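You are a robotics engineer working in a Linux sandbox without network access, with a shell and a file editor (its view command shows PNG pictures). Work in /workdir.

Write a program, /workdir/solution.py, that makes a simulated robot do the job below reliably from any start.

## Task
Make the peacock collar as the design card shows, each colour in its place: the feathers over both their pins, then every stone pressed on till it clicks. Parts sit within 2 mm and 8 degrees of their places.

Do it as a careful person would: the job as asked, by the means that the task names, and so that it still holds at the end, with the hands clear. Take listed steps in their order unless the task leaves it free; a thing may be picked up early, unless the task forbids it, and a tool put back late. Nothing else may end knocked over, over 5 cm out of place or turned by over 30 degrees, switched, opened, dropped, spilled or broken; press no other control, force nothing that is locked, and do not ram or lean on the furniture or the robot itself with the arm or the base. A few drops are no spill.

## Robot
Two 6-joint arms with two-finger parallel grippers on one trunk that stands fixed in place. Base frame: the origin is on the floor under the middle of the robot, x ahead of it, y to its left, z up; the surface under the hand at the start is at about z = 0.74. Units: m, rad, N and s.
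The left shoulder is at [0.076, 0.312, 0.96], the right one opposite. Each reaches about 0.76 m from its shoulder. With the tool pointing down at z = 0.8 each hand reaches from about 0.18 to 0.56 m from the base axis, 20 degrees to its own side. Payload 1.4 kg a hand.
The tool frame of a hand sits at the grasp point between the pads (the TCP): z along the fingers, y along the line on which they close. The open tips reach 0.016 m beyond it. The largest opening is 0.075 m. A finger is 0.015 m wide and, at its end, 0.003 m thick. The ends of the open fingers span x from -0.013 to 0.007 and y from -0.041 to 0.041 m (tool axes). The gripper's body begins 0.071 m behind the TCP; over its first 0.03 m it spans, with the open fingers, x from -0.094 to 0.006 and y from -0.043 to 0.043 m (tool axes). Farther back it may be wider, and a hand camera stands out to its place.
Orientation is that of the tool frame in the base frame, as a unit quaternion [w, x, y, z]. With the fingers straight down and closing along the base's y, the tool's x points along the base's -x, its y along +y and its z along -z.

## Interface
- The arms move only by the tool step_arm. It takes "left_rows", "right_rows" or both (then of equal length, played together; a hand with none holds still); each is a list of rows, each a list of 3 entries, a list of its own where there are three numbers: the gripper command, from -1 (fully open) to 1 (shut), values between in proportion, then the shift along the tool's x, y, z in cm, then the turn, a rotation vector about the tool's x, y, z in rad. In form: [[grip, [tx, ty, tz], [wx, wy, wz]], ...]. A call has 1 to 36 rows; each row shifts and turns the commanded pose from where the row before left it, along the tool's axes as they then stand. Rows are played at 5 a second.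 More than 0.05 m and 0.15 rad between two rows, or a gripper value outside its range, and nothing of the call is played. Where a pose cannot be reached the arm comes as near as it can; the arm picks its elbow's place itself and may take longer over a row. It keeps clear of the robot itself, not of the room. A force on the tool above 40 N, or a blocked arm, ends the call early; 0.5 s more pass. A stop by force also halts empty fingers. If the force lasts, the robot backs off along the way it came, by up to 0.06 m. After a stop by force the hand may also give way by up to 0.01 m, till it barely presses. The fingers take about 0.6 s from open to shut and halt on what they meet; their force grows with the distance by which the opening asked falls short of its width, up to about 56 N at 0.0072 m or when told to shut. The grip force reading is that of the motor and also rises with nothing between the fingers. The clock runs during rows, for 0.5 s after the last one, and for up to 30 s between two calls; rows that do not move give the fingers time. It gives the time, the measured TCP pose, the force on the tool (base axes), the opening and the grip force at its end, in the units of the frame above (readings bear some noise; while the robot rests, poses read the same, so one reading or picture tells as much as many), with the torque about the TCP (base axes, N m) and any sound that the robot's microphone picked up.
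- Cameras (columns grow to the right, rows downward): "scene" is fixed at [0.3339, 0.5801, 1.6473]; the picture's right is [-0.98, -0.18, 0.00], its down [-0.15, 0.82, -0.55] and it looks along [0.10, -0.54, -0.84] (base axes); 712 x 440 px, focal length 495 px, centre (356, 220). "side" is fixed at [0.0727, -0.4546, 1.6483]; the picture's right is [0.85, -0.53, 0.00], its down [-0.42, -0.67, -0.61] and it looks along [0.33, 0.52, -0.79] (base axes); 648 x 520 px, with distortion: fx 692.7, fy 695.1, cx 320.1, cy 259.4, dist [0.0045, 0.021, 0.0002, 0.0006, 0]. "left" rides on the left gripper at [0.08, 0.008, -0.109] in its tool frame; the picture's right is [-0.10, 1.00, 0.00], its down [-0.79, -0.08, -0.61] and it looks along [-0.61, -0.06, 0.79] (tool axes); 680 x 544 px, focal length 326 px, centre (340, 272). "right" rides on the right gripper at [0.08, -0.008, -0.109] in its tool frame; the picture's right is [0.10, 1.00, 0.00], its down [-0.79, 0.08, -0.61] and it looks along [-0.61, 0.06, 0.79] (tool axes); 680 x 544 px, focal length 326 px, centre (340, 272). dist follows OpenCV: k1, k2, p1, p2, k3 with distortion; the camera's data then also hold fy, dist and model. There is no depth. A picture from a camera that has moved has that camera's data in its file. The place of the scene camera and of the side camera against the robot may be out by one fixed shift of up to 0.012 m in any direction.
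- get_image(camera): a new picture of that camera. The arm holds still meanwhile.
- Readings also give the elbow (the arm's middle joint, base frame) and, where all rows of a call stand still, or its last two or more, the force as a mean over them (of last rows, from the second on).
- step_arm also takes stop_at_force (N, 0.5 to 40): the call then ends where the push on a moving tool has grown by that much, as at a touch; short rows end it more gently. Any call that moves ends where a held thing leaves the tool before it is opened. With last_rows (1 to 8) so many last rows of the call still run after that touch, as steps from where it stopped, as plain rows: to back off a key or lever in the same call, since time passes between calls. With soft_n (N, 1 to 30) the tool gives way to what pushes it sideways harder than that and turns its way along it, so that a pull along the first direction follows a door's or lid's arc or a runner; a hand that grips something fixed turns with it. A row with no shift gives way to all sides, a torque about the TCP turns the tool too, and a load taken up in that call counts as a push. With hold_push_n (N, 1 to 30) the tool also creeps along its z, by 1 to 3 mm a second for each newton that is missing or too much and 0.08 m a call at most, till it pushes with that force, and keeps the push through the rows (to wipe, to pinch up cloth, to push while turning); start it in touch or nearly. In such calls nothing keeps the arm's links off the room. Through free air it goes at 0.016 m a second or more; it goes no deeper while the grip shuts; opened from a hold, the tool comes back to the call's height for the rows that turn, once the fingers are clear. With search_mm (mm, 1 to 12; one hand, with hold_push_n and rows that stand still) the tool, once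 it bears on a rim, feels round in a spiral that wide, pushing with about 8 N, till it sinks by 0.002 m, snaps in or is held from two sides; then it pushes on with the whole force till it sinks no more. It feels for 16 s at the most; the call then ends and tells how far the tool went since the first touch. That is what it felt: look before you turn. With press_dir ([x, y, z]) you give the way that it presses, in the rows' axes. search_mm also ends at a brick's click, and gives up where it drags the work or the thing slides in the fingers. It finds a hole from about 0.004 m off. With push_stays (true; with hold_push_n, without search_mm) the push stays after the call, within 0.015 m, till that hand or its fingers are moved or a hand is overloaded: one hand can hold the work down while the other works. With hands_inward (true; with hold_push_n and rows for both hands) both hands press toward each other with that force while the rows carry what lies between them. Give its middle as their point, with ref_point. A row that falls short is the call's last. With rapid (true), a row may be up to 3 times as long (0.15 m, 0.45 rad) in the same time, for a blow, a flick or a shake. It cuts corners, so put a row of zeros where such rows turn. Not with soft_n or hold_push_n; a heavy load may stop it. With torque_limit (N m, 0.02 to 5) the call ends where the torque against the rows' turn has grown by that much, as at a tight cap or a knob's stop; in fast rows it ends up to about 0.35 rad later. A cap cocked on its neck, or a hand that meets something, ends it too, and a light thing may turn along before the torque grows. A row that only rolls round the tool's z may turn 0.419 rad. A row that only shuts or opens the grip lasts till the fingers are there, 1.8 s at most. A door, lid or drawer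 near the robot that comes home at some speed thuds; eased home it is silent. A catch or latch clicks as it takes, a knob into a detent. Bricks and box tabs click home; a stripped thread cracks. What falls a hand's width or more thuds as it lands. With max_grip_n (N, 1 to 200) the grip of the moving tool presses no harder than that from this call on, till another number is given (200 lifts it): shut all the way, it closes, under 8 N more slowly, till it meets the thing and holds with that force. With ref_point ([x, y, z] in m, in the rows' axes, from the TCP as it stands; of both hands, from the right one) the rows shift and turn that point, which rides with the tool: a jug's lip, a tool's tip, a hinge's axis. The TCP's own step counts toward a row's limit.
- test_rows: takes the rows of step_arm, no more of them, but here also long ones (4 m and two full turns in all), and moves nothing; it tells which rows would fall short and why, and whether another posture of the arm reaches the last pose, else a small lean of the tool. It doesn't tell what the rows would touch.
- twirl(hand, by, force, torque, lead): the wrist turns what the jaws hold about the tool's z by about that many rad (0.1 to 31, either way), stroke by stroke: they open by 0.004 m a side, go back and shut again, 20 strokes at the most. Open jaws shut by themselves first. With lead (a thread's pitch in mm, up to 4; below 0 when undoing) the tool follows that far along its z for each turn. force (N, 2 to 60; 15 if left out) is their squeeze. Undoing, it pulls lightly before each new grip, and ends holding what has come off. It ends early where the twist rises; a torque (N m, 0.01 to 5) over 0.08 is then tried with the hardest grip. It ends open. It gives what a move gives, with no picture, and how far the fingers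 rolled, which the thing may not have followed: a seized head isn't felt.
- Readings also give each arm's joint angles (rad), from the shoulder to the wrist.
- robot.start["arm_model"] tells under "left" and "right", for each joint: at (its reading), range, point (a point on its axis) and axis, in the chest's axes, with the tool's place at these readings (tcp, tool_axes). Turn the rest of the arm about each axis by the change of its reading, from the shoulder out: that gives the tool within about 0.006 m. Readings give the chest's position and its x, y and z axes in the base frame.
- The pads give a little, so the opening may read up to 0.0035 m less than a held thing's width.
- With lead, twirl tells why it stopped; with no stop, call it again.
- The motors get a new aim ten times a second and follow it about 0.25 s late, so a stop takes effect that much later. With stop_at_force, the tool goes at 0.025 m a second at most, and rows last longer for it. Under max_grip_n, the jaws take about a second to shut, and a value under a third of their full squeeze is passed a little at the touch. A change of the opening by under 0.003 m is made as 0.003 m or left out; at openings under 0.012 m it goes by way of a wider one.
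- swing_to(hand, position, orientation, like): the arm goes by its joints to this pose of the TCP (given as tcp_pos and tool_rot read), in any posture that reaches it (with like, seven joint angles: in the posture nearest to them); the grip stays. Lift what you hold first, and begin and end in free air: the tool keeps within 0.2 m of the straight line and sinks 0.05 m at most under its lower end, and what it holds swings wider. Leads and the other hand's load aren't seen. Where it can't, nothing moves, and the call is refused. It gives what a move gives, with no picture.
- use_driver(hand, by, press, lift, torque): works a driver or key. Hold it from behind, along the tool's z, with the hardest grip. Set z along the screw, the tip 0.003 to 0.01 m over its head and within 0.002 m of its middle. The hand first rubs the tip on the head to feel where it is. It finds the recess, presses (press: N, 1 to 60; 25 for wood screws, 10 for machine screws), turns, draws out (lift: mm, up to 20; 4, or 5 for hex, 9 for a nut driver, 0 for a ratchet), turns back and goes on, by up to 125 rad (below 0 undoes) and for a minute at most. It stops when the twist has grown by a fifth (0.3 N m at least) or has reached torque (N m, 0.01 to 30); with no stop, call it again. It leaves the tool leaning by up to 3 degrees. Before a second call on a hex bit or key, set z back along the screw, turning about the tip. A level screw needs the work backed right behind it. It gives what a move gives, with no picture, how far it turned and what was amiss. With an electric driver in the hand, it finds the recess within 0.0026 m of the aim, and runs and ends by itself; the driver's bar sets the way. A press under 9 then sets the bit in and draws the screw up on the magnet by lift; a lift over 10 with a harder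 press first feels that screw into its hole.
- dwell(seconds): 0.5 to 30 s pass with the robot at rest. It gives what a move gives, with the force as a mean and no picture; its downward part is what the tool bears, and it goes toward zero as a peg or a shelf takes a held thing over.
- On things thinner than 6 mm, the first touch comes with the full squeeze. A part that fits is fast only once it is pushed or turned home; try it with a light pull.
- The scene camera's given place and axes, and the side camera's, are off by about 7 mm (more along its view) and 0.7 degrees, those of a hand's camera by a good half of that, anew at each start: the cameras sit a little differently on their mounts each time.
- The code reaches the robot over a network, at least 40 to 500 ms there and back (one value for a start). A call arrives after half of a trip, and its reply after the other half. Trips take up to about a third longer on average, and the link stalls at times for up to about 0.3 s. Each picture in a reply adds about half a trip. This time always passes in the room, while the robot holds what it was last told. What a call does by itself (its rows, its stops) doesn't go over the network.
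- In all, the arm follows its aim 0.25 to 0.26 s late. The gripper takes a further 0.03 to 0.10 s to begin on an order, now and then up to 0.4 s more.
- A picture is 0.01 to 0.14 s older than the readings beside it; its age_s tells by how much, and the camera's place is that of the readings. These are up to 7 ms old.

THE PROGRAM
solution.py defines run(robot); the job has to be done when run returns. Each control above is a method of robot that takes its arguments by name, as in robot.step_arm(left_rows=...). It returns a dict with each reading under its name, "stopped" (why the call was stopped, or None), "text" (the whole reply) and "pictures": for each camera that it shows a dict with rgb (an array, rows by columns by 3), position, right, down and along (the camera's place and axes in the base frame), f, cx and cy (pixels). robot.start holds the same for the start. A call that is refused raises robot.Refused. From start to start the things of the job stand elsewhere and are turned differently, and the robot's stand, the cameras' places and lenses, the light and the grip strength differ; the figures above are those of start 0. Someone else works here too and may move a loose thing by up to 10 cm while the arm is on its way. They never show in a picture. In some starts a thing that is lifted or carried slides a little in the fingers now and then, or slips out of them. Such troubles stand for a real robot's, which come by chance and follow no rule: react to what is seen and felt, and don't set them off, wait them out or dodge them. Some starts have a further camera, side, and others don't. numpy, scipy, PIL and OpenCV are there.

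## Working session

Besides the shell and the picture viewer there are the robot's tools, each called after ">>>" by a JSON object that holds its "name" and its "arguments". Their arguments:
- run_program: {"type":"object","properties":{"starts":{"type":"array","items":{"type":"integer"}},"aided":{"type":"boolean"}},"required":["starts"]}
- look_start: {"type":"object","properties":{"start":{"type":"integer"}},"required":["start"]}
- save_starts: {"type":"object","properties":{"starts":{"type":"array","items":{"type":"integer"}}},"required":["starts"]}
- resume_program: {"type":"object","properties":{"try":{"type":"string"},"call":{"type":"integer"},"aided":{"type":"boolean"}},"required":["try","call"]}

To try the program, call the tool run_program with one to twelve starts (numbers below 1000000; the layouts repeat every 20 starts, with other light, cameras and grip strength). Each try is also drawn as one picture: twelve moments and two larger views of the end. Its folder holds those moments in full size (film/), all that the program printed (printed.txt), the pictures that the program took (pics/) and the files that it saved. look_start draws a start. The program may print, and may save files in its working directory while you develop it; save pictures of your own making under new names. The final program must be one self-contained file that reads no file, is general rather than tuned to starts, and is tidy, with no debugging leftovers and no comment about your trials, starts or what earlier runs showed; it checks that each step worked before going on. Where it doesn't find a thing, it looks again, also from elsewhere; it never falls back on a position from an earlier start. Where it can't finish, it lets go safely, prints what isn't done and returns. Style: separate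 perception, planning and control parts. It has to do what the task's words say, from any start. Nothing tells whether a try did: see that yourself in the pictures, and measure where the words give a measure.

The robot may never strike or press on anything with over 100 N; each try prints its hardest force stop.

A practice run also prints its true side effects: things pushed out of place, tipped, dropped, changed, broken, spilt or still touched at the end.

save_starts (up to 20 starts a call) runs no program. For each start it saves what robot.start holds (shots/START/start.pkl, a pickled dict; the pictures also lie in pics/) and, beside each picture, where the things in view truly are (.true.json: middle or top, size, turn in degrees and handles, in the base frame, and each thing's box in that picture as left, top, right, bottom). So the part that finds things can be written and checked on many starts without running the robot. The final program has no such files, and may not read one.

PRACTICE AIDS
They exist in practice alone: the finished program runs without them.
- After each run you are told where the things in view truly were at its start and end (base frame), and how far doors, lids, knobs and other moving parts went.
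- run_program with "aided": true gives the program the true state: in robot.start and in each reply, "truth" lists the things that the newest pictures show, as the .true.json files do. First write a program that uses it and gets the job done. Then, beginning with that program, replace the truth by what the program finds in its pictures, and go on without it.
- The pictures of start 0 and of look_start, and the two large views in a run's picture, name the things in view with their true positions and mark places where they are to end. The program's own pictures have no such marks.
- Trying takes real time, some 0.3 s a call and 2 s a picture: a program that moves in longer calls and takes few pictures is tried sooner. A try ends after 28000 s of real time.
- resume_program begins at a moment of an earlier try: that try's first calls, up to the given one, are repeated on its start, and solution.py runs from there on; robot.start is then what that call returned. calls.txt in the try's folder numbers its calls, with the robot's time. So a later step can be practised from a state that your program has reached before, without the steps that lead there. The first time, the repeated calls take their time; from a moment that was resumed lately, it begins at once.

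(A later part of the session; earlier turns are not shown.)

```bash
cd /workdir && cat src/a_base.py src/b_see.py
```

```text
"""Assembles the peacock collar: reads the design card, lays the feathers over their pins
and presses the stones on.

The arms' readings are too rough for pins of 4 mm, so every part is placed by sight: the hand
camera measures the collar and the held part in the same picture, and the arm is corrected
until they line up.

Parts of this file: geometry, perception, planning, control, the job.
"""
import contextlib
import itertools
import re
from dataclasses import dataclass, replace

import cv2
import numpy as np
from scipy.linalg import block_diag
from scipy.ndimage import binary_fill_holes, gaussian_filter1d, map_coordinates
from scipy.optimize import linear_sum_assignment
from scipy.spatial.transform import Rotation

MM = 1e-3
DEG = np.pi / 180
HANDS = ("left", "right")


# ======================================================================================
# Geometry: rigid motions as 4x4 matrices, and the shapes of the kit
# ======================================================================================

def rotation(vector):
    return cv2.Rodrigues(np.array(vector, float))[0]


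def rotation_vector(matrix):
    """Axis times angle; stays exact for tiny angles."""
    v = 0.5 * np.array([matrix[2, 1] - matrix[1, 2], matrix[0, 2] - matrix[2, 0],
                        matrix[1, 0] - matrix[0, 1]])
    sine, cosine = np.linalg.norm(v), 0.5 * (np.trace(matrix[:3, :3]) - 1)
    if cosine < 0:
        return cv2.Rodrigues(np.ascontiguousarray(matrix[:3, :3]))[0].ravel()
    return v * (np.arctan2(sine, cosine) / sine if sine > 1e-12 else 1.0)


def pose(position=(0, 0, 0), turn=(0, 0, 0)):
    """A frame from a position and a rotation vector or matrix."""
    frame = np.eye(4)
    frame[:3, :3] = turn if np.ndim(turn) == 2 else rotation(turn)
    frame[:3, 3] = position
    return frame


def level_pose(position, yaw):
    return pose(position, (0, 0, yaw))


def inverse(frame):
    return pose(-frame[:3, :3].T @ frame[:3, 3], frame[:3, :3].T)


def apply(frame, points):
    return np.asarray(points) @ frame[:3, :3].T + frame[:3, 3]


def shifted(frame, by):
    return pose(frame[:3, 3] + by, frame[:3, :3])


def difference(target, frame):
    """Shift and turn from frame to target, in the axes in which both are given."""
    return np.r_[target[:3, 3] - frame[:3, 3], rotation_vector(target[:3, :3] @ frame[:3, :3].T)]


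def yaw_of(frame):
    return np.arctan2(frame[1, 0], frame[0, 0])


def tilt_of(frame):
    return np.arccos(np.clip(frame[2, 2], -1, 1))


def wrap(angle):
    return (angle + np.pi) % (2 * np.pi) - np.pi


def unit(vectors):
    return vectors / np.maximum(np.linalg.norm(vectors, axis=-1, keepdims=True), 1e-12)


def spokes(angles):
    """Level unit vectors at these angles."""
    angles = np.asarray(angles, float)
    return np.stack([np.cos(angles), np.sin(angles), np.zeros_like(angles)], -1)


def nearest_rotation(matrix):
    u, _, vt = np.linalg.svd(matrix)
    return u @ vt


UP = np.array([0.0, 0.0, 1.0])

# Heights in the base frame.
REST_Z, COLLAR_Z = 0.7548, 0.7586

# Collar: origin in the middle of the band on its top face, x toward its opening.
BAND_INNER, BAND_OUTER, RAY_END = 60 * MM, 73 * MM, 116.9 * MM
FORM_RADIUS = 58.5 * MM  # the flat form that the band lies round; its top is level with the band's
STUD_RADIUS, BAND_STUD_RADIUS = 108 * MM, 66.5 * MM
STUD_HEIGHT, BAND_STUD_HEIGHT = 11 * MM, 5 * MM
RAY_ANGLES = np.pi + np.array([-90, -68, -46, -24, 0, 24, 46, 68, 90]) * DEG
BAND_STUD_ANGLES = np.pi + np.array([-122, 122]) * DEG

# Feather: origin under the hole in its eye, x toward the hole in its narrow end.
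FEATHER_HEIGHT, HOLE_SPACING, HOLE_RADIUS = 6 * MM, 34 * MM, 2.4 * MM
EYE_OVALS = {  # middle (x) and half axes of the gold oval on the small and the large feather
    False: np.array([-0.42, 12.44, 9.97]) * MM, True: np.array([-0.55, 12.33, 9.80]) * MM}
FEATHER_EDGES = {  # (x, half width) along the small and the large feather
    False: np.array([(41.5, 0), (40.5, 3.2), (38, 5.4), (34, 6.4), (12.4, 11.2), (3, 13.0),
                     (-2.6, 13.4), (-8.9, 11.8), (-14, 8.2), (-23.5, 0)]) * MM,
    True: np.array([(41.5, 0), (40.5, 3.2), (38, 5.4), (34, 6.6), (11.5, 14.5), (4, 16.4),
                    (-2.5, 17.0), (-13.5, 15.0), (-21, 11.2), (-36.5, 0)]) * MM}
FEATHER_WAIST = -2.5 * MM  # where it is widest

# Stone: origin in the middle of its underside.
STONE_RADIUS, GEM_RADIUS = 8 * MM, 7.17 * MM
BEZEL_FOOT, BEZEL_HEIGHT, STONE_HEIGHT = 0.5 * MM, 6.95 * MM, 11.1 * MM

# Gripper: a finger's far edge as (x, z) and its thickness as (thickness, z), in the tool frame.
FULL_OPENING, FINGER_FRONT, FINGER_END = 75 * MM, 7 * MM, 16 * MM
FINGER_EDGE = np.array([(-3.9, 16), (-15.2, 4), (-24.4, -10), (-34.2, -25), (-56, -58)]) * MM
FINGER_BACK = np.array([(2.6, 16), (4.6, 5), (6.2, -5), (8.9, -15), (15.3, -30), (26, -58)]) * MM


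# ======================================================================================
# Perception
# ======================================================================================

COLOURS = {  # from hue, to hue, least saturation
    "orange": (4, 29, 0.62), "green": (70, 138, 0.25), "teal": (138, 205, 0.25),
    "blue": (205, 256, 0.25), "purple": (256, 320, 0.22)}
FELT_GREY, PAPER_WHITE = (1.07, 1, 0.95), (1.04, 1, 0.95)
# Mixes of red, green and blue that are higher on a thing than on what surrounds it.
CHANNELS = {"gold": (1, 0, -0.7), "bezel": (1, 0, -1), "red": (0.8, 0.2, 0),
            "dark": (-0.3, -0.5, -0.2), "orange": (1, -1.3, 0), "green": (-0.8, 1, -0.2),
            "teal": (-1, 0.6, 0.4), "blue": (-0.6, -0.4, 1), "purple": (0.3, -1, 0.7)}


class Picture:
    """A camera picture with its lens; poses named `seen` are in this camera's frame."""

    def __init__(self, shot, gains=(1, 1, 1)):
        self.rgb = shot["rgb"].astype(np.float32) * np.float32(gains)
        self.focal = shot["f"]
        self.centre = np.array([shot["cx"], shot["cy"]]) - 0.5
        axes = nearest_rotation(np.array([shot["right"], shot["down"], shot["along"]]).T)
        self.camera = pose(shot["position"], axes)
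        self.hidden = np.zeros(self.rgb.shape[:2], np.uint8)
        self.glare = cv2.dilate(np.uint8(shot["rgb"].max(-1) > 245), np.ones((5, 5), np.uint8))
        self._channels = {}

    def project(self, points):
        points = np.asarray(points)
        return points[..., :2] / np.maximum(points[..., 2:], 1e-3) * self.focal + self.centre

    def project_world(self, points):
        return self.project(apply(inverse(self.camera), points))

    def rays(self, pixels):
        flat = (np.asarray(pixels, float) - self.centre) / self.focal
        return np.concatenate([flat, np.ones(flat.shape[:-1] + (1,))], -1)

    def channel(self, name):
        if name not in self._channels:
            self._channels[name] = self.rgb @ np.float32(CHANNELS[name])
        return self._channels[name]

    def covered(self, polygons, margin=2):
        """The mask of hidden pixels with these outlines added."""
        mask = self.hidden.copy()
        for polygon in polygons:
            corners = [np.clip(polygon, -5000, 5000).round().astype(np.int32)]
            cv2.fillPoly(mask, corners, 1)
            cv2.polylines(mask, corners, True, 1, 2 * margin + 1)
        return mask

    def shows(self, pixels, mask=None, border=5):
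        mask = self.hidden if mask is None else mask
        height, width = mask.shape
        u, v = np.moveaxis(np.clip(pixels, -1, 5000).round().astype(int), -1, 0)
        inside = (u >= border) & (u < width - border) & (v >= border) & (v < height - border)
        return inside & (mask[np.clip(v, 0, height - 1), np.clip(u, 0, width - 1)] == 0)

    def colour_at(self, pixels, mask=None):
        """The median colour of those of these pixels that are in sight."""
        pixels = pixels[self.shows(pixels, mask)].round().astype(int)
        return np.median(self.rgb[pixels[:, 1], pixels[:, 0]], 0) if len(pixels) > 2 else None

    def board_colour(self, collar):
        """The colour of the grey felt inside the collar's band."""
        spots = np.concatenate([spokes(np.arange(12) * np.pi / 6) * r * MM for r in (12, 24, 36)])
        return self.colour_at(self.project(apply(collar, spots)))

    def top_view(self, middle, half_size, height, step):
        """The level plane at this height as seen from above: colours, validity, points."""
        x, y = (np.arange(-h, h, step) + m for m, h in zip(middle, half_size))
        points = np.stack(np.broadcast_arrays(x[None], y[:, None], height), -1)
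        pixels = self.project_world(points).astype(np.float32)
        colours = cv2.remap(self.rgb, pixels[..., 0], pixels[..., 1], cv2.INTER_LINEAR)
        return colours, self.shows(pixels, border=1), points


def hue_and_saturation(rgb):
    hsv = cv2.cvtColor(np.float32(rgb).reshape(-1, 1, 3), cv2.COLOR_RGB2HSV).reshape(np.shape(rgb))
    return hsv[..., 0], hsv[..., 1]


def colour_masks(rgb, chroma=10):
    """For each colour of the kit, where the picture has it."""
    hue, saturation = hue_and_saturation(rgb)
    lit = np.ptp(rgb, axis=-1) > chroma
    return {name: lit & (hue >= low) & (hue < high) & (saturation > least)
            for name, (low, high, least) in COLOURS.items()}


def colour_name(rgb):
    if rgb is None:
        return None
    return next((name for name, mask in colour_masks(rgb[None], 3).items() if mask[0]), None)


def balance(colour, true_colour):
    """Gains for red, green and blue that take a colour cast out."""
    gains = np.divide(true_colour, np.maximum(colour, 1))
    return gains / gains.mean()


# ---- fitting a known shape to the edges in a picture -----------------------------------

# How far an edge is sought in each round of a fit, in pixels.
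NARROW_REACHES = (5, 4, 3, 2, 1.5)
REACHES = (9, 7) + NARROW_REACHES
WIDE_REACHES = (16, 13, 11) + REACHES


@dataclass
class Marks:
    """Points on a thing's contour, with the directions across and along it."""
    points: np.ndarray
    outward: np.ndarray
    along: np.ndarray
    channel: str
    line: bool = False      # a thin bright line rather than an edge
    either_way: bool = False  # what lies beyond the edge may be brighter too
    sigma: float = 0.3      # pixels
    contrast: float = 1.5
    mask: np.ndarray = None  # what hides these marks, if it is more than the gripper


@dataclass
class Fit:
    seen: np.ndarray
    share: float            # of the marks in sight, those that lie on an edge
    count: int
    information: np.ndarray


def find_edges(picture, seen, marks, reach):
    """Searches across each mark; gives the found pixels, the normals, which are in sight and
    which were found."""
    pixels = picture.project(apply(seen, marks.points))
    along = unit(picture.project(apply(seen, marks.points + 1e-4 * marks.along)) - pixels)
    outward = picture.project(apply(seen, marks.points + 1e-4 * marks.outward)) - pixels
    normals = along[:, ::-1] * (1, -1)
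    normals *= np.where((normals * outward).sum(1) < 0, -1, 1)[:, None]
    steps = np.arange(-reach - 2.5, reach + 2.6, 0.25)
    samples = (pixels[:, None, None] + steps[:, None, None] * normals[:, None, None]
               + np.array([-0.8, 0, 0.8])[:, None] * along[:, None, None])
    profile = map_coordinates(picture.channel(marks.channel), [samples[..., 1], samples[..., 0]],
                              order=1, mode="nearest").mean(2)
    if marks.line:
        response = gaussian_filter1d(profile, 3, axis=1) - gaussian_filter1d(profile, 6, axis=1)
    else:
        response = -4 * gaussian_filter1d(profile, 2.5, axis=1, order=1)
    response, steps = (abs(response) if marks.either_way else response)[:, 10:-10], steps[10:-10]
    peaks = np.zeros_like(response)
    peaks[:, 1:-1] = response[:, 1:-1] * (
        (response[:, 1:-1] >= response[:, :-2]) & (response[:, 1:-1] > response[:, 2:]))
    best = np.clip((peaks * (1 - 0.5 * (steps / reach) ** 2)).argmax(1), 1, len(steps) - 2)
    rows = np.arange(len(best))
    before, top, after = (response[rows, best + k] for k in (-1, 0, 1))
    offset = steps[best] + 0.125 * (before - after) / np.minimum(before - 2 * top + after, -1e-6)
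    found = pixels + np.clip(offset, -reach, reach)[:, None] * normals
    in_sight = picture.shows(pixels, marks.mask)
    return (found, normals, in_sight,
            in_sight & picture.shows(found, marks.mask) & (peaks[rows, best] > marks.contrast))


def pixel_slopes(picture, points):
    """How the pixels of these points (camera frame) move with the points."""
    slopes = np.zeros((len(points), 2, 3))
    slopes[:, 0, 0] = slopes[:, 1, 1] = 1
    slopes[:, :, 2] = -points[:, :2] / points[:, 2:]
    return slopes * (picture.focal / points[:, 2])[:, None, None]


def fit_shape(picture, guess, shape, spread, reaches):
    """Fits a pose to the picture. `shape(eye)` gives the marks seen from a point in the thing's
    frame; `spread` is how far the pose may lie from the guess (shift and turn, own axes)."""
    seen = guess
    stiffness = np.diag(1 / np.square(spread))
    for reach in reaches:
        groups = shape(inverse(seen)[:3, 3])
        found, normals, in_sight, good = (np.concatenate(part) for part in zip(
            *(find_edges(picture, seen, marks, reach) for marks in groups)))
        points = np.concatenate([marks.points for marks in groups])[good]
        sigma = np.concatenate([np.full(len(marks.points), marks.sigma) for marks in groups])[good]
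        found, normals = found[good], normals[good]
        sigma = sigma + 0.6 * ~picture.shows(found, picture.glare)  # glare spills over edges
        for _ in range(4):
            in_camera = apply(seen, points)
            misses = ((found - picture.project(in_camera)) * normals).sum(1)
            pull = np.einsum("ni,nij->nj", normals, pixel_slopes(picture, in_camera)) @ seen[:3, :3]
            slopes = np.hstack([pull, np.cross(points, pull)])
            weights = 1 / (np.maximum(1.5 * sigma, reach / 4) ** 2 + misses ** 2)
            information = slopes.T @ (weights[:, None] * slopes)
            step = np.linalg.solve(
                information + stiffness, slopes.T @ (weights * misses)
                + stiffness @ difference(inverse(seen) @ guess, np.eye(4)))
            seen = seen @ pose(step[:3], step[3:])
    close = abs(misses) < 0.5 + sigma
    return Fit(seen, close.sum() / max(in_sight.sum(), 1), int(close.sum()), information)


def ring_marks(radius, height, angles, channel, inward=False, middle=(0, 0, 0), **more):
    out = spokes(angles)
    return Marks(out * radius + height * UP + middle, -out if inward else out, np.cross(UP, out),
                 channel, **more)


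# ---- the fingers -----------------------------------------------------------------------

def finger_edges(width, side):
    """A finger's inner and outer contour as the hand camera sees them, from the tip on."""
    return (np.c_[FINGER_EDGE[:, 0], np.full(len(FINGER_EDGE), side * width / 2), FINGER_EDGE[:, 1]],
            np.c_[np.full(len(FINGER_BACK), FINGER_FRONT), side * (width / 2 + FINGER_BACK[:, 0]),
< truncated lines 347-410 >
...np.float32(picture.project(apply(seen, body_points(kind)))))[:, 0]


def feather_marks(kind):
    angles = np.arange(8, 353, 6) * DEG
    middle, along, across = EYE_OVALS[kind.large]
    oval = spokes(angles) * (along, across, 0) + (middle, 0, FEATHER_HEIGHT)
    out = unit(spokes(angles) * (across, along, 0))
    x = np.r_[np.arange(14, 30.5, 1), 38, 39, 40] * MM
    quill = np.c_[x, 0 * x, 0 * x + FEATHER_HEIGHT]
    hole = np.r_[np.arange(25, 160, 22), np.arange(-25, -160, -22)] * DEG
    return [Marks(oval, out, np.cross(UP, out), "red", line=True, sigma=0.2),
            Marks(quill, 0 * quill + (0, 1, 0), 0 * quill + (1, 0, 0), "red", line=True, sigma=0.2),
            ring_marks(HOLE_RADIUS, FEATHER_HEIGHT, hole, "dark", middle=(HOLE_SPACING, 0, 0),
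                       sigma=0.4)]


def stone_marks(colour, eye):
    facing = np.arctan2(eye[1], eye[0])
    across = spokes(facing + np.pi / 2)
    gem = np.array([GEM_RADIUS, GEM_RADIUS, STONE_HEIGHT - BEZEL_HEIGHT])
    sight = unit((eye - BEZEL_HEIGHT * UP) / gem)
    away = np.cross(across, sight)
    away *= np.sign(away[2])
    angles = np.linspace(-80, 80, 17)[:, None] * DEG
    horizon = np.cos(angles) * away + np.sin(angles) * across
    near_side = facing + np.linspace(-82, 82, 21) * DEG
    groups = [ring_marks(GEM_RADIUS, BEZEL_HEIGHT, near_side, colour, contrast=1),
              Marks(horizon * gem + BEZEL_HEIGHT * UP, unit(horizon / gem),
                    unit(np.cross(sight, horizon) * gem), colour, contrast=1, sigma=0.45)]
    if np.hypot(eye[0], eye[1]) > 0.35 * eye[2]:
        groups.append(ring_marks(STONE_RADIUS, BEZEL_FOOT, near_side, "bezel", contrast=1,
                                 either_way=True))
    return groups


def has_colours(picture, kind, seen, mask=None):
    """Whether a part's face has its colour at this pose, and a stone its gold bezel."""
    def colour(points):
        return picture.colour_at(picture.project(apply(seen, points)), mask)

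    ring = spokes(np.arange(12) * np.pi / 6) * MM
    if kind.is_feather:
        shaft = [(x * MM, y * MM, 0) for x in (16, 19, 22, 25, 28) for y in (-3.5, 3.5)]
        face = np.r_[5.5 * ring, 7 * ring, shaft] + FEATHER_HEIGHT * UP
        return colour_name(colour(face)) == kind.colour
    x, y, _ = inverse(seen)[:3, 3]
    wall = spokes(np.arctan2(y, x) + np.linspace(-50, 50, 7) * DEG) * STONE_RADIUS
    bezel = colour(np.concatenate([wall + height * MM * UP for height in (2.5, 4, 5.5)]))
    gem = colour(np.r_[2.5 * ring, 4.5 * ring] + (STONE_HEIGHT - MM) * UP)
    return colour_name(gem) == kind.colour and (
        bezel is None or 12 < hue_and_saturation(bezel)[0] < 75)


def fit_part(picture, kind, guess, spread, reaches=REACHES, mask=None):
    """Fits a part's shape near a guess; None if it is not there."""
    def shape(eye):
        groups = feather_marks(kind) if kind.is_feather else stone_marks(kind.colour, eye)
        return [replace(marks, mask=mask) for marks in groups]

    if not kind.is_feather:
        spread = np.r_[spread[:5], 1e-5]  # round, so its turn is left alone
    fit = fit_shape(picture, guess, shape, spread, reaches)
    least_share, least_count = (0.75, 35) if kind.is_feather else (0.55, 16)
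    return fit if fit.share > least_share and fit.count >= least_count else None


def lying_spread(height, tilt=0.7 * DEG):
    return np.array([10 * MM, 10 * MM, height, tilt, tilt, 20 * DEG])


def fit_lying(picture, kind, guess, height=4 * MM):
    """Fits a part that lies near this world pose: as guessed, or else leaning on something."""
    guess = inverse(picture.camera) @ guess
    fit = fit_part(picture, kind, guess, lying_spread(height))
    if fit is None or fit.share < (0.93 if kind.is_feather else 0.72):
        leaning = fit_part(picture, kind, guess, lying_spread(8 * MM, 12 * DEG), WIDE_REACHES)
        if leaning and leaning.share > max(0.82, fit.share + 0.04 if fit else 0):
            return leaning
    return fit if fit and fit.share > 0.72 else None


def guess_parts(picture, middle, half_size):
    """Coloured patches that have the size of a part, as (kind, world pose) guesses."""
    step = 0.75 * MM
    colours, valid, points = picture.top_view(middle, half_size, REST_Z + FEATHER_HEIGHT, step)
    for colour, mask in colour_masks(cv2.GaussianBlur(colours, (0, 0), 0.8)).items():
        mask = np.uint8(mask & valid)
        if colour == "orange":
            mask = cv2.morphologyEx(mask, cv2.MORPH_OPEN, np.ones((5, 5), np.uint8))
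        mask = cv2.morphologyEx(mask, cv2.MORPH_CLOSE, np.ones((5, 5), np.uint8))
        count, labels, stats, _ = cv2.connectedComponentsWithStats(mask)
        for label in range(1, count):
            area = stats[label, cv2.CC_STAT_AREA] * (step / MM) ** 2
            if not 50 < area < 3200:
                continue
            patch = points[labels == label]
            centre = patch.mean(0)
            if area < 420:
                sight = centre - picture.camera[:3, 3]
                foot = centre + sight * (2.5 * MM / sight[2]) - 8.5 * MM * UP
                yield Kind("stone", colour), level_pose(foot, 0)
            elif area > 600:
                axis = np.linalg.eigh(np.cov(patch[:, :2].T))[1][:, 1]
                large = bool(area > 1500 and np.ptp(patch[:, :2] @ axis) > 73 * MM)
                for sign in (1, -1):
                    direction = np.r_[sign * axis, 0]
                    eye = centre - (1.5 if large else 6) * MM * direction - FEATHER_HEIGHT * UP
                    yield (Kind("feather", colour, large),
                           level_pose(eye, np.arctan2(direction[1], direction[0])))


def find_parts(picture, middle, half_size):
    """The parts that lie in this part of the table, as (kind, fit), the clearest first."""
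    found = [(kind, fit) for kind, guess in guess_parts(picture, middle, half_size)
             if (fit := fit_lying(picture, kind, guess)) and has_colours(picture, kind, fit.seen)
             and tilt_of(picture.camera @ fit.seen) < 30 * DEG]
    parts = []
    for kind, fit in sorted(found, key=lambda part: -part[1].share):
        if all(np.linalg.norm(fit.seen[:3, 3] - other.seen[:3, 3]) > 16 * MM for _, other in parts):
            parts.append((kind, fit))
    return parts


def fit_held(picture, kind, guess):
    """Fits a part between the fingers, where it may have slid or swung about their line. In
    their shadow a stone's size is too unclear to tell how deep it sits."""
    if kind.is_feather:
        spreads = [(2, 1, 0.6, 2, 1.5, 3), (5, 1, 4, 2, 10, 3)]
    else:
        spreads = [(2, 0.2, 0.3, 0.3, 1, 0), (5, 0.2, 0.3, 0.3, 3, 0)]
    steady, slid = (fit_part(picture, kind, guess, np.repeat((MM, DEG), 3) * spread, reaches)
                    for spread, reaches in zip(spreads, (NARROW_REACHES, WIDE_REACHES)))
    note("  held", *[f and (float(round(f.share, 2)), f.count, rel(guess, f.seen)) for f in (steady, slid)])  # dev
    if steady and slid:
        return slid if slid.share > steady.share + (-0.02 if kind.is_feather else 0.1) else steady
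    return steady or slid


def at_height(camera, where, height):
    """This pose moved along the camera's line of sight to a known height."""
    sight = where[:3, 3] - camera[:3, 3]
    return shifted(where, sight * (height - where[2, 3]) / sight[2])


# ---- the collar ------------------------------------------------------------------------

def ray_half_width(radius):
    return 4.92 * MM + (radius - 80 * MM) * 0.0543


def collar_marks(eye):
    inner = np.arange(33, 328, 3) * DEG
    inner = inner[(spokes(inner) @ eye) > BAND_INNER - 0.1 * eye[2]]  # not behind the neck form
    gaps = (RAY_ANGLES[1:] + RAY_ANGLES[:-1])[:, None] / 2 + np.linspace(-5, 5, 5) * DEG
    outer = np.r_[gaps.ravel(), np.arange(33, 84, 3) * DEG, np.arange(-33, -84, -3) * DEG]
    points, outward = [], []
    for out in spokes(RAY_ANGLES):
        across = np.cross(UP, out)
        for radius, side in itertools.product(np.arange(77, 113, 2.5) * MM, (-1, 1)):
            points.append(radius * out + side * ray_half_width(radius) * across)
            outward.append(side * across - 0.0543 * out)
        points += [RAY_END * out + k * MM * across for k in (-1, 0, 1)]
        outward += [out] * 3
    return [ring_marks(BAND_INNER, 0, inner, "gold", inward=True),
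            ring_marks(BAND_OUTER, 0, outer, "gold"),
            Marks(np.array(points), np.array(outward), np.cross(UP, outward), "gold")]


def fit_collar(picture, guess, seated, rough=False):
    """Fits the collar with the parts that sit on it, given as (kind, pose on the collar). The
    feathers' lines are sharpest in red, but only their gold tells them from the barbs."""
    def fit_from(start, shift, turn, reaches, channel):
        outlines = [(kind, outline(picture, kind, start @ place)) for kind, place in seated]
        under_parts = picture.covered([line for _, line in outlines], margin=3)
        under_stones = picture.covered([line for kind, line in outlines if not kind.is_feather])
        feathers = [
            Marks(apply(place, marks.points[::2]), marks.outward[::2] @ place[:3, :3].T,
                  marks.along[::2] @ place[:3, :3].T, channel, line=True, sigma=0.8,
                  mask=under_stones)
            for kind, place in seated if kind.is_feather for marks in feather_marks(kind)[:2]]

        def shape(eye):
            return feathers + [replace(marks, mask=under_parts) for marks in collar_marks(eye)]

        return fit_shape(picture, start, shape, np.repeat((shift, turn), 3), reaches)

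    if rough:
        guess = fit_from(guess, 20 * MM, 2 * DEG, (20, 16, 12, 10, 8, 6), "gold").seen
    guess = fit_from(guess, 5 * MM, DEG, (12, 9, 6, 4), "gold").seen
    fit = fit_from(guess, 5 * MM, DEG, (3, 2, 2), "red")
    return fit if fit.share > 0.78 and fit.count > 60 else None


def collar_pattern(step, yaw, seated):
    """A top view of the collar: positive on it, negative beside it, summing to nothing."""
    axis = np.arange(-75, 76) * step
    x, y = np.meshgrid(axis, axis)
    radius, angle = np.hypot(x, y), np.arctan2(y, x) - yaw
    beside = abs(wrap(angle[..., None] - RAY_ANGLES)).min(-1) * radius
    on = (radius > BAND_INNER) & (radius < BAND_OUTER) & (abs(wrap(angle)) > 15 * DEG)
    on = np.uint8(on | (radius > BAND_INNER) & (radius < RAY_END) & (beside < ray_half_width(radius)))
    for kind, place in seated:
        corners = apply(pose(turn=(0, 0, yaw)) @ place, body_points(kind))[:, :2] / step + 75
        cv2.fillConvexPoly(on, cv2.convexHull(np.int32(corners.round())), 1)
    near = cv2.dilate(on, np.ones((7, 7), np.uint8)) - on
    return np.float32(on / on.sum() - near / near.sum())


def search_collar(picture, middle, half_size, seated):
    """Looks for the collar anywhere in this part of the table; gives a fit or None."""
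    step = 2 * MM
    colours, valid, points = picture.top_view(middle, np.add(half_size, 75 * step), COLLAR_Z, step)
    vivid = np.maximum(colours @ np.float32(CHANNELS["gold"]), np.ptp(colours, axis=-1))
    vivid = np.float32(np.where(valid, np.clip(vivid, 0, 100), 50))
    scores, guesses = [], []
    for yaw in np.arange(-42, 43, 3) * DEG:
        _, score, _, (u, v) = cv2.minMaxLoc(
            cv2.matchTemplate(vivid, collar_pattern(step, yaw, seated), cv2.TM_CCORR))
        scores.append(score)
        guesses.append(level_pose(points[v + 75, u + 75], yaw))
    fits = [fit_collar(picture, inverse(picture.camera) @ guess, seated, rough=True)
            for k, guess in enumerate(guesses) if scores[k] >= max(8, *scores[max(k - 2, 0):k + 3])]
    fits = [fit for fit in fits if fit and fit.share > 0.85 and fit.count > 150]
    return max(fits, key=lambda fit: fit.count, default=None)


# ---- the design card -------------------------------------------------------------------

def printed_patches(picture):
    """The feathers and stones of the card's drawing, as pixels, the largest first."""
    def cleaned(mask, how):
        return cv2.morphologyEx(np.uint8(mask), how, np.ones((5, 5), np.uint8))

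    brightness = picture.rgb.min(-1)
    white = np.percentile(brightness[picture.hidden == 0], 97)
    picture.rgb *= balance(np.median(picture.rgb[brightness > 0.9 * white], 0), PAPER_WHITE)
    hue, saturation = hue_and_saturation(picture.rgb)
    masks = colour_masks(picture.rgb, 0.15 * white)
    yellow = (hue > 32) & (hue < 65) & (saturation > 0.25) & (picture.rgb[..., 0] > 0.6 * white)
    coloured = np.any(list(masks.values()), 0)
    _, labels = cv2.connectedComponents(cleaned(coloured | yellow, cv2.MORPH_CLOSE))
    votes = np.bincount(labels[coloured & ~masks["orange"]], minlength=2)  # wood is orange too
    drawing = binary_fill_holes(labels == 1 + votes[1:].argmax())
    band = cv2.dilate(cleaned(yellow, cv2.MORPH_OPEN), None) > 0
    count, labels = cv2.connectedComponents(cleaned(drawing & ~band, cv2.MORPH_OPEN))
    patches = [np.argwhere(labels == k)[:, ::-1] for k in range(1, count)
               if coloured[labels == k].mean() > 0.3]
    return sorted(patches, key=len, reverse=True)


def read_design(picture):
    """The kinds that the card shows on the rays (feathers, then stones) and on the band, each in
    the order of the collar's angles; None if the drawing is not clear in this picture."""
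    patches = printed_patches(picture)[:len(RAY_ANGLES) + len(BAND_STUD_ANGLES)]
    if len(patches) < 11 or not all(picture.shows(patch, border=2).all() for patch in patches):
        return None
    middles = np.array([patch.mean(0) for patch in patches])
    turn = np.arctan2(*(middles - middles.mean(0))[:, ::-1].T)
    opening = np.arctan2(*(middles[9:].mean(0) - middles.mean(0))[::-1])
    order = np.argsort((opening - turn) % (2 * np.pi))
    band = spokes(BAND_STUD_ANGLES) * BAND_STUD_RADIUS
    layout = np.r_[band[:1], spokes(RAY_ANGLES) * (STUD_RADIUS - 5 * MM), band[1:]]
    to_picture, _ = cv2.findHomography(layout[:, :2].copy(), middles[order])

    def pixels(points):
        return cv2.perspectiveTransform(points[None, :, :2].copy(), to_picture)[0]

    if to_picture is None or np.linalg.norm(pixels(layout) - middles[order], axis=1).max() > 8:
        return None
    spot = spokes(np.arange(8) * np.pi / 4) * 2.5 * MM
    sizes = [len(patches[k]) / cv2.contourArea(np.float32(pixels(spot + middle)))
             for k, middle in zip(order[1:-1], layout[1:-1])]
    design = [Kind("feather", colour_name(picture.colour_at(pixels(spot + 88 * MM * out))),
                   large=bool(size > 1.22 * np.median(sizes)))
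              for out, size in zip(spokes(RAY_ANGLES), sizes)]
    note("card sizes", np.array(sizes) / np.median(sizes) * 100)  # dev
    design += [Kind("stone", colour_name(picture.colour_at(pixels(spot + stud))))
               for stud in np.r_[spokes(RAY_ANGLES) * STUD_RADIUS, band]]
    return design if all(kind.colour for kind in design) else None
```

```bash
cd /workdir && sed -n 210,285p src/b_see.py; cat src/c_model.py src/d_plan.py
```

```text
def finger_edges(width, side):
    """A finger's inner and outer contour as the hand camera sees them, from the tip on."""
    return (np.c_[FINGER_EDGE[:, 0], np.full(len(FINGER_EDGE), side * width / 2), FINGER_EDGE[:, 1]],
            np.c_[np.full(len(FINGER_BACK), FINGER_FRONT), side * (width / 2 + FINGER_BACK[:, 0]),
                  FINGER_BACK[:, 1]])


def gripper_outlines(picture, mount, width):
    """What the gripper hides of the picture; `mount` is the camera in the tool frame."""
    shapes = [np.array([(7, -300, -57), (7, 300, -57), (7, 300, -130), (7, -300, -130)]) * MM]
    for side in (-1, 1):
        inner, outer = finger_edges(width, side)
        shapes.append(np.r_[inner[::-1], [(FINGER_FRONT, side * width / 2, FINGER_END)], outer])
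    return [picture.project(apply(inverse(mount), shape)) for shape in shapes]


def measure_mount(picture, tool, width):
    """The camera's true pose in the tool frame, from the fingers' contours; None if unclear."""
    given = inverse(tool) @ picture.camera
    points, outward, along = [], [], []
    for side in (-1, 1):
        inner, outer = finger_edges(width, side)
        corner = np.array([FINGER_FRONT, side * width / 2, FINGER_END])
        lines = [(np.r_[[corner], inner[:-1]], (0, -side, 0)), (outer[:-1], (0, side, 0)),
                 ((corner, outer[0]), (1, 0, 0))]
        for line, out in lines:
            for (a, b), part in itertools.product(zip(line, line[1:]), (0.2, 0.4, 0.6, 0.8)):
                points.append(a + part * (b - a) - given[:3, 3])
                outward.append(out)
                along.append(unit(b - a))
    marks = [Marks(np.array(points), np.array(outward), np.array(along), "dark")]
    fit = fit_shape(picture, pose(turn=given[:3, :3].T), lambda _eye: marks,
                    np.r_[[4 * MM] * 3, [0.3 * DEG] * 3], (16, 14, 12, 10, 8, 6, 5, 4, 3, 2, 2))
    return pose(given[:3, 3]) @ inverse(fit.seen) if fit.share > 0.85 else None


# ---- feathers and stones ---------------------------------------------------------------

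@dataclass(frozen=True)
class Kind:
    name: str               # "feather" or "stone"
    colour: str
    large: bool = False

    @property
    def is_feather(self):
        return self.name == "feather"

    @property
    def width(self):
        return 2 * (FEATHER_EDGES[self.large][:, 1].max() if self.is_feather else STONE_RADIUS)

    def __str__(self):
        return f"{'large ' * self.large}{self.colour} {self.name}"


def body_points(kind):
    """Points whose convex hull is the part."""
    if kind.is_feather:
        edge = np.c_[FEATHER_EDGES[kind.large], np.zeros(len(FEATHER_EDGES[kind.large]))]
        edge = np.r_[edge, edge * (1, -1, 1)]
        return np.r_[edge, edge + FEATHER_HEIGHT * UP]
    ring = spokes(np.arange(16) * np.pi / 8) * STONE_RADIUS
    return np.r_[ring, ring + BEZEL_HEIGHT * UP, 0.5 * ring + STONE_HEIGHT * UP]


def outline(picture, kind, seen):
    return cv2.convexHull(np.float32(picture.project(apply(seen, body_points(kind)))))[:, 0]


def feather_marks(kind):
    angles = np.arange(8, 353, 6) * DEG
    middle, along, across = EYE_OVALS[kind.large]
    oval = spokes(angles) * (along, across, 0) + (middle, 0, FEATHER_HEIGHT)
    out = unit(spokes(angles) * (across, along, 0))


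# ---- where the hand truly is -------------------------------------------------------------

SHOULDER, ELBOW = 1, 2  # their places among the six joints


class Chain:
    """An arm's six joints as the robot's own model gives them."""
    JOINTS = [0, 1, 3, 4, 5, 6]

    def __init__(self, start, hand):
        model = start["arm_model"][hand]
        chest = pose(start["chest position"], nearest_rotation(np.transpose(start["chest axes"])))
        self.start, self.limits, points, axes = (
            np.array(model[key])[self.JOINTS] for key in ("at", "range", "point", "axis"))
        self.points, self.axes = apply(chest, points), unit(axes) @ chest[:3, :3].T
        self.tool = chest @ pose(model["tcp"], nearest_rotation(np.transpose(model["tool_axes"])))

    def forward(self, angles):
        """The tool's pose, and how it shifts and turns with each joint."""
        frame, axes, points = np.eye(4), [], []
        for point, axis, turn in zip(self.points, self.axes, angles - self.start):
            axes.append(frame[:3, :3] @ axis)
            points.append(apply(frame, point))
            turned = rotation(axis * turn)
            frame = frame @ pose(point - turned @ point, turned)
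        frame = frame @ self.tool
        return frame, np.c_[np.cross(axes, frame[:3, 3] - np.array(points)), axes].T


class Calibration:
    """Learns from the hand camera how an arm differs from its readings: a Kalman filter over the
    joints' offsets and sag, the camera's mount, the collar's place, and the play that is new in
    each picture."""
    OFFSET, SAG, MOUNT, COLLAR = slice(0, 6), slice(6, 12), slice(12, 18), slice(18, 22)
    PLAY, SHIFT = slice(22, 28), slice(28, 31)
    SPREAD = np.r_[[0.03] * 6, [0.05] * 6, [0.7 * MM] * 3, [0.3 * DEG] * 3, 0.1, 0.1, 2 * MM, 1,
                   [0.0015] * 6, [0.4 * MM] * 3]
    DRIFT = np.r_[[0.0002] * 6, [0] * 12, 0.3 * MM, 0.3 * MM, 0, 0.002, [0] * 9]
    HAND_MASS_AT = np.array([-0.044, 0, -0.12])

    def __init__(self, chain, mount):
        self.chain, self.mount = chain, mount
        self.state = np.zeros(len(self.SPREAD))
        self.state[self.COLLAR][2] = COLLAR_Z
        self.covariance = np.diag(self.SPREAD ** 2)

    @property
    def collar(self):
        return self._collar(self.state)

    @property
    def rest_height(self):
        return self.state[self.COLLAR][2] + REST_Z - COLLAR_Z

    def _collar(self, state):
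        return level_pose(state[self.COLLAR][:3], state[self.COLLAR][3])

    def _tool(self, angles, state):
        frame, slopes = self.chain.forward(angles)
        load = slopes[2] + np.cross(slopes[3:].T, frame[:3, :3] @ self.HAND_MASS_AT)[:, 2]
        frame, slopes = self.chain.forward(
            angles + state[self.OFFSET] + state[self.PLAY] - state[self.SAG] * load)
        mount = pose(state[self.MOUNT][:3], state[self.MOUNT][3:])
        return shifted(frame @ mount, state[self.SHIFT]), slopes

    def tool(self, angles):
        return self._tool(angles, self.state)[0]

    def solve(self, target, near, margin=0.04):
        """The readings at which the tool truly is at this pose; None if out of reach."""
        angles = np.array(near)
        low, high = self.chain.limits.T
        for _ in range(30):
            frame, slopes = self._tool(angles, self.state)
            step = np.linalg.solve(slopes, difference(target, frame))
            angles += step * min(1, 0.4 / max(abs(step).max(), 1e-9))
            angles[ELBOW] = max(angles[ELBOW], 0.42)  # keeps it bent the same way
            if abs(step).max() < 1e-4:
                return angles if np.all((angles > low + margin) & (angles < high - margin)) else None
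        return None

    def _forget(self, indices, values):
        self.state[indices] = values
        self.covariance[indices] = self.covariance[:, indices] = 0
        self.covariance[indices, indices] = self.SPREAD[indices] ** 2

    def restart_collar(self, collar):
        """Takes the collar to be somewhere near this pose, whatever was known before."""
        self._forget(self.COLLAR.start + np.array([0, 1, 3]), (*collar[:2, 3], yaw_of(collar)))

    def learn(self, angles, collar, resting):
        """Takes in one picture: the collar's fit, and (kind, fit) of parts that lie on rests."""
        def doubt(fit, shift, turn):
            return (4 * np.linalg.inv(fit.information + 1e-3 * np.eye(6))
                    + np.diag([shift ** 2] * 3 + [turn ** 2] * 3))

        def misses(state):
            camera = self._tool(angles, state)[0] @ self.mount
            rows = [difference(inverse(self._collar(state)) @ camera @ collar.seen,
                               np.eye(4))] if collar else []
            for _, fit in resting:
                part = camera @ fit.seen
                rows.append([part[2, 3] - state[self.COLLAR][2] - REST_Z + COLLAR_Z, *part[2, 1::-1]])
            return np.concatenate(rows)

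        doubts = [doubt(collar, 0.1 * MM, 0.05 * DEG)] if collar else []
        for kind, fit in resting:
            least = (0.4 * MM, 0.2 * DEG) if kind.is_feather else (1.2 * MM, 1)
            doubts.append(np.diag(np.diag(doubt(fit, *least))[2:5]))
        if not doubts:
            return
        self._forget(np.arange(self.PLAY.start, self.SHIFT.stop), 0)
        prior, covariance = self.state, self.covariance + np.diag(self.DRIFT ** 2)
        for _ in range(4):
            here = misses(self.state)
            slopes = np.transpose([(misses(self.state + step) - here) / 1e-6
                                   for step in 1e-6 * np.eye(len(prior))])
            gain = covariance @ slopes.T @ np.linalg.inv(
                slopes @ covariance @ slopes.T + block_diag(*doubts))
            before, self.state = self.state, prior - gain @ (here + slopes @ (prior - self.state))
            if abs(self.state - before).max() < 0.005:
                break
        covariance = covariance - gain @ slopes @ covariance
        self.covariance = (covariance + covariance.T) / 2


# ======================================================================================
# Planning
# ======================================================================================

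CARRY_Z = 0.787     # a carried part's underside, clear of the studs and of stones on them
CLEAR_Z = 0.812     # the empty hand's tool point
SLOT_TRIES = 8


class Unreachable(Exception):
    pass


@dataclass(eq=False)
class Slot:
    """A place on the collar and what the card shows there."""
    name: str
    kind: Kind
    place: np.ndarray       # in the collar's frame
    stud: float             # how far its stud stands up
    filled: bool = False
    fastened: bool = False  # a stone has clicked here
    tries: int = 0

    def __str__(self):
        return f"{self.kind} on {self.name}"


@dataclass(eq=False)
class Part:
    """A loose part, as last seen."""
    kind: Kind
    pose: np.ndarray


@dataclass
class Bench:
    """What is known of the work: the collar's slots and the loose parts."""
    slots: list
    stock: list

    def seated(self):
        return [(slot.kind, slot.place) for slot in self.slots if slot.filled]

    def waiting(self, name):
        return [slot for slot in self.slots if slot.kind.name == name and not slot.filled]

    def forget(self, position):
        """Strikes from the stock what lay at this place."""
        self.stock = [part for part in self.stock
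                      if np.linalg.norm(part.pose[:2, 3] - position[:2]) > 20 * MM]

    def update(self, parts):
        for part in parts:
            self.forget(part.pose[:3, 3])
        self.stock += parts


def slots_of(design):
    rays = [(f"ray {k + 1}", level_pose(STUD_RADIUS * spokes(angle), angle + np.pi))
            for k, angle in enumerate(RAY_ANGLES)]
    places = [(name, place, STUD_HEIGHT) for name, place in rays]
    places += [(name, shifted(place, FEATHER_HEIGHT * UP), STUD_HEIGHT - FEATHER_HEIGHT)
               for name, place in rays]
    places += [(f"the band's {side} stud", pose(BAND_STUD_RADIUS * spokes(angle)), BAND_STUD_HEIGHT)
               for side, angle in zip(HANDS, BAND_STUD_ANGLES)]
    return [Slot(name, kind, place, stud) for kind, (name, place, stud) in zip(design, places)]


def match(slots, parts, collar):
    """Pairs of a slot and a part of its kind, with the shortest ways in all."""
    ways = np.array([[np.linalg.norm((collar @ slot.place - part.pose)[:3, 3]) ** 2
                      + 100 * (part.kind != slot.kind) for part in parts] for slot in slots])
    pairs = zip(*linear_sum_assignment(ways.reshape(len(slots), len(parts))))
    return [(slots[i], parts[j]) for i, j in pairs if slots[i].kind == parts[j].kind]


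def is_on_form(frame, collar):
    return np.linalg.norm(frame[:2, 3] - collar[:2, 3]) < FORM_RADIUS


def tool_axes(yaw, pitch):
    """Fingers down and leaning forward by `pitch`, with the camera looking along `yaw`."""
    return rotation((0, 0, yaw)) @ rotation((0, -pitch, 0)) @ np.diag([-1.0, 1, -1])


def grasp_pose(kind, pitch):
    """The tool in the part's frame. A feather is taken where it is widest; a stone so high on
    its rim that the fingers stay off what lies below it, also when the collar gives."""
    behind = (5 - 6.5 * pitch) * MM
    corner = (FEATHER_WAIST - behind, 0, 0) if kind.is_feather else (-behind, 0, 2.9 * MM)
    axes = tool_axes(0, pitch)
    return pose(corner - axes @ (FINGER_FRONT, 0, FINGER_END), axes)


def facing(calibration, kind, frame):
    """A part's frame to work in: a round stone's is turned away from the arm's shoulder."""
    if kind.is_feather:
        return frame
    x, y, _ = frame[:3, :3].T @ (frame[:3, 3] - calibration.chain.points[0])
    return frame @ pose(turn=(0, 0, np.arctan2(y, x)))


def elbow_bend(calibration, target):
    """How far the elbow is still bent at this pose and above it; 0 if out of reach."""
    bends = []
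    for height in (0, 0.045):
        angles = calibration.solve(shifted(target, height * UP), calibration.chain.start, 0.08)
        bends.append(0 if angles is None else angles[ELBOW])
    return min(bends)


def plan_grasp(calibration, kind, frames, wish):
    """A grasp with which the arm reaches a part in all these frames, leaning about as wished;
    None if there is none."""
    for bend, most in ((0.95, 0.55), (0.75, 0.65), (0.6, 0.7)):
        for pitch in sorted(np.arange(0.1, most + 0.01, 0.05), key=lambda pitch: abs(pitch - wish)):
            grasp = grasp_pose(kind, pitch)
            if all(elbow_bend(calibration, facing(calibration, kind, frame) @ grasp) > bend
                   for frame in frames):
                return grasp
    return None


def viewpoint(calibration, aim, distance, yaw=0.0, pitch=0.1):
    """A pose in reach from which the camera has `aim` clear of the fingers."""
    spot = calibration.mount[:3, 3] + distance * np.array([-np.sin(0.26), 0, np.cos(0.26)])
    for lean in np.arange(pitch, 1.0, 0.1):
        axes = tool_axes(yaw, lean)
        target = pose(aim - axes @ spot, axes)
        if target[2, 3] > CLEAR_Z and elbow_bend(calibration, target) > 0.8:
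            return target
    raise Unreachable(f"no view of {np.round(aim, 2)}")
```

```bash
cd /workdir && cat src/e_control.py
```

```text
# ======================================================================================
# Control
# ======================================================================================

PRESS_FORCES = (12, 18, 24, 30, 36)  # N, the steps in which a stone is pressed


class GiveUp(Exception):
    """The job cannot go on."""


class Interrupted(Exception):
    """A move ended early: the hand met something or lost what it held."""


class Arm:
    """One arm with its gripper and camera.

    The joints trail their commands by their friction. So each joint is commanded ahead by its
    lag, and each move ends with a run-up that has all joints going a known way."""
    LAG = np.array([3.5, 16, 7.5, 13, 7, 6]) * 1e-3
    RUN_UP = np.array([12, 8, 8, 12, 18, 18]) * 1e-3
    STIFFNESS = np.array([80, 80, 80, 10, 10, 10])  # N m / rad
    UPRIGHT_JOINTS = [0, 4, 5]                       # those that a descent hardly turns

    def __init__(self, robot, hand):
        self.robot, self.hand, self.reply = robot, hand, robot.start
        self.other = None               # the other arm
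        self.side = 1 if hand == "left" else -1
        self.chain = Chain(robot.start, hand)
        self.command, self.opening = self.chain.start.copy(), FULL_OPENING
        self.aim = self.chain.tool      # the pose that the rows played so far add up to
        self.heading = np.ones(6)
        self.lags = {1: self.LAG.copy(), -1: self.LAG.copy()}
        self.landings = {1: np.zeros(6), -1: np.zeros(6)}  # how often each lag was measured
        self.clicked = False
        self.calibration = None
        self.gains = np.ones(3)         # the camera's white balance

    # ---- readings ----

    @property
    def angles(self):
        return np.array(self.reply[f"{self.hand}_joint angles"])[Chain.JOINTS]

    @property
    def width(self):
        return self.reply[f"{self.hand}_gripper_width"]

    @property
    def push(self):
        return np.linalg.norm(self.reply[f"{self.hand}_ft_force"])

    @property
    def tool(self):
        return self.calibration.tool(self.angles)

    @property
    def camera(self):
        return self.tool @ self.calibration.mount

    @property
    def is_empty(self):
        return self.width < 5 * MM

    def snapshot(self):
        return Picture(self.robot.get_image(camera=self.hand)["pictures"][self.hand], self.gains)

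    def look(self):
        picture = self.snapshot()
        picture.camera = self.camera
        picture.hidden = picture.covered(
            gripper_outlines(picture, self.calibration.mount, self.width))
        return picture

    def measure_camera(self):
        """Finds how the hand camera is mounted, from the fingers in its picture."""
        picture = Picture(self.robot.start["pictures"][self.hand])
        for _ in range(4):
            mount = measure_mount(picture, self.chain.forward(self.angles)[0], self.width)
            if mount is not None:
                self.calibration = Calibration(self.chain, mount)
                return
            self.play([self.command - (0.15, 0, 0, 0, 0, 0)] * 3)  # outward, for another background
            picture = self.snapshot()
        raise GiveUp(f"the {self.hand} camera does not show its fingers clearly")

    # ---- paths ----

    def solve(self, target, near):
        angles = self.calibration.solve(target, near)
        if angles is None:
            raise Unreachable(f"the {self.hand} hand does not reach {target[:3, 3].round(3)}")
        return angles

    def line(self, begin, target, step=0.03):
        """A joint path that takes the tool straight from the readings `begin` to a pose."""
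        frame, path = self.calibration.tool(begin), [begin]
        change = difference(target, frame)
        count = 1 + int(max(np.linalg.norm(change[:3]) / step, np.linalg.norm(change[3:]) / 0.12))
        for part in np.linspace(0, 1, count + 1)[1:]:
            path.append(self.solve(pose(frame[:3, 3] + part * change[:3],
                                        rotation(part * change[3:]) @ frame[:3, :3]), path[-1]))
        return path[1:]

    def rise(self, height, step):
        """A joint path straight up; at the edge of its reach the arm turns at the shoulder."""
        try:
            return self.line(self.angles, shifted(self.tool, height * UP), step)
        except Unreachable:
            lever = self.chain.forward(self.angles)[1][2, SHOULDER]
            return [self.angles + np.eye(6)[SHOULDER] * height / lever]

    def crossing(self, begin, target):
        """Like a line; where that would leave the arm's reach, the joints go evenly instead."""
        try:
            return self.line(begin, target)
        except Unreachable:
            end = self.solve(target, begin)
            path = np.linspace(begin, end, 2 + int(abs(end - begin).max() / 0.08))[1:]
            lowest = min(self.calibration.tool(begin)[2, 3], target[2, 3], CLEAR_Z)
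            if min(self.calibration.tool(angles)[2, 3] for angles in path) < lowest - 4 * MM:
                raise
            return list(path)

    def landing(self, target, height):
        """A joint path with a run-up, then straight down onto a pose from this far above it."""
        above = self.solve(shifted(target, height * UP), self.angles)
        path = np.array([above] + self.line(above, target, step=0.008))
        path[:, self.UPRIGHT_JOINTS] = path[-1, self.UPRIGHT_JOINTS]
        heading = np.where(path[-1] < path[0], -1, 1)
        return [path[0] - heading * (self.RUN_UP + 2e-3), path[0] - heading * self.RUN_UP, *path]

    # ---- moves ----

    def play(self, commands):
        """Plays joint commands as rows of the tool."""
        grip = float(np.clip(1 - 2 * self.opening / FULL_OPENING, -1, 1))
        rows = []
        for command in commands:
            change = difference(self.chain.forward(command)[0], self.aim)
            count = 1 + int(max(np.linalg.norm(change[:3]) / 0.044, np.linalg.norm(change[3:]) / 0.135))
            for angles in np.linspace(self.command, command, count + 1)[1:]:
                step = difference(inverse(self.aim) @ self.chain.forward(angles)[0], np.eye(4))
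                shift, turn = (100 * step[:3]).round(2), step[3:].round(3)  # as fine as rows go
                rows.append([grip, shift.tolist(), turn.tolist()])
                self.aim = self.aim @ pose(shift / 100, turn)
            self.command = command
        for first in range(0, len(rows), 36):
            self.reply = self.robot.step_arm(**{f"{self.hand}_rows": rows[first:first + 36]})
            for sound in re.findall("snap|click|pop", str(self.reply.get("heard"))):
                self.clicked = sound != "pop"
            if self.reply.get("heard"): note("  HEARD", self.reply["heard"])  # dev
            if self.reply["stopped"] or "out of reach" in self.reply["text"]:
                reason = self.reply["stopped"] or "out of reach"
                note("STOP", self.reply["stopped"], self.reply["text"][:60], self.reply["text"][-300:])  # dev
                self.synchronise(self.reply)
                self.other.synchronise(self.reply)
                raise Interrupted(reason)

    def synchronise(self, reply):
        """After a call of either arm was cut short: commands this one to where it is."""
        self.reply = reply
        self.command = self.angles
        self.aim = self.chain.forward(self.command)[0]
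        x, y, z, w = Rotation.from_matrix(self.aim[:3, :3]).as_quat().tolist()
        with contextlib.suppress(self.robot.Refused):  # then the stop itself has done so
            self.reply = self.robot.swing_to(
                hand=self.hand, position=self.aim[:3, 3].tolist(), orientation=[w, x, y, z],
                like=np.insert(self.command, 2, 0).tolist())

    def lag(self):
        return np.where(self.heading > 0, self.lags[1], -self.lags[-1])

    def follow(self, path):
        """Takes the joints' readings along this path."""
        commands, before = [], self.angles
        for angles in path:
            self.heading = np.where(abs(angles - before) > 1e-3, np.sign(angles - before), self.heading)
            commands.append(angles + self.lag())
            before = angles
        self.play(commands + commands[-1:])

    def move(self, target, clearance=0.0, height=0.012, touching=False):
        """Goes to a pose from above; on the way there the tool stays over `clearance`."""
        landing = self.landing(target, height)
        path, here, there = [self.angles], self.tool, self.calibration.tool(landing[0])
        level = max(there[2, 3], clearance)
        rise = min(level, CLEAR_Z + 0.02) - here[2, 3]
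        if rise > 3 * MM:
            path += self.rise(rise, step=0.015)
        path += self.crossing(path[-1], shifted(there, (level - there[2, 3]) * UP))
        if level > there[2, 3] + 3 * MM:
            path += self.line(path[-1], there, step=0.02)
        self.follow(path[1:-1] + landing)
        note("  move", self.hand, "dq", (self.angles - landing[-1]) * 1e3, "dx", difference(self.tool, target)[:3] * 1e3, "lag", self.lag() * 1e3, "F", round(self.push, 1))  # dev
        keep(dq=self.angles - landing[-1], q=landing[-1], lag=self.lag(), touching=touching, hand=self.hand, travel=landing[-1] - landing[2])  # dev
        if not touching:
            self.learn_lags()

    def learn_lags(self):
        trailing = self.heading * (self.command - self.angles)
        for sign, lags in self.lags.items():
            self.landings[sign] += self.heading == sign
            gain = (self.heading == sign) / np.minimum(2 + self.landings[sign], 8)
            lags += gain * np.clip(trailing - lags, -0.008, 0.008)

    def lift(self, height):
        self.follow(self.rise(height, step=0.01))

    def set_fingers(self, opening):
        """First takes the strain out of the joints, or the fingers' jolt would let them slip."""
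        self.play([self.angles])
        self.opening = opening
        self.play([self.command])

    def press(self, forces):
        """Pushes straight down, harder step by step, till something clicks."""
        angles, resting = self.angles, self.command
        lever = -self.chain.forward(angles)[1][2]
        for force in forces:
            if self.clicked or self.push > PRESS_FORCES[-1] - 2:
                break
            command = angles + force * lever / self.STIFFNESS
            self.play([(self.command + command) / 2, command, command])
            note("  press", force, self.reply[f"{self.hand}_ft_force"], (self.angles - angles) * 1e3, difference(self.tool, self.calibration.tool(angles))[:3] * 1e3)  # dev
        self.play(np.linspace(self.command, resting, 6)[1:])  # gently, lest the hand spring up

    def park(self):
        self.opening = FULL_OPENING
        self.move(pose((0.22, 0.47 * self.side, 0.95), tool_axes(0.6 * self.side, 0.1)), CLEAR_Z)
```

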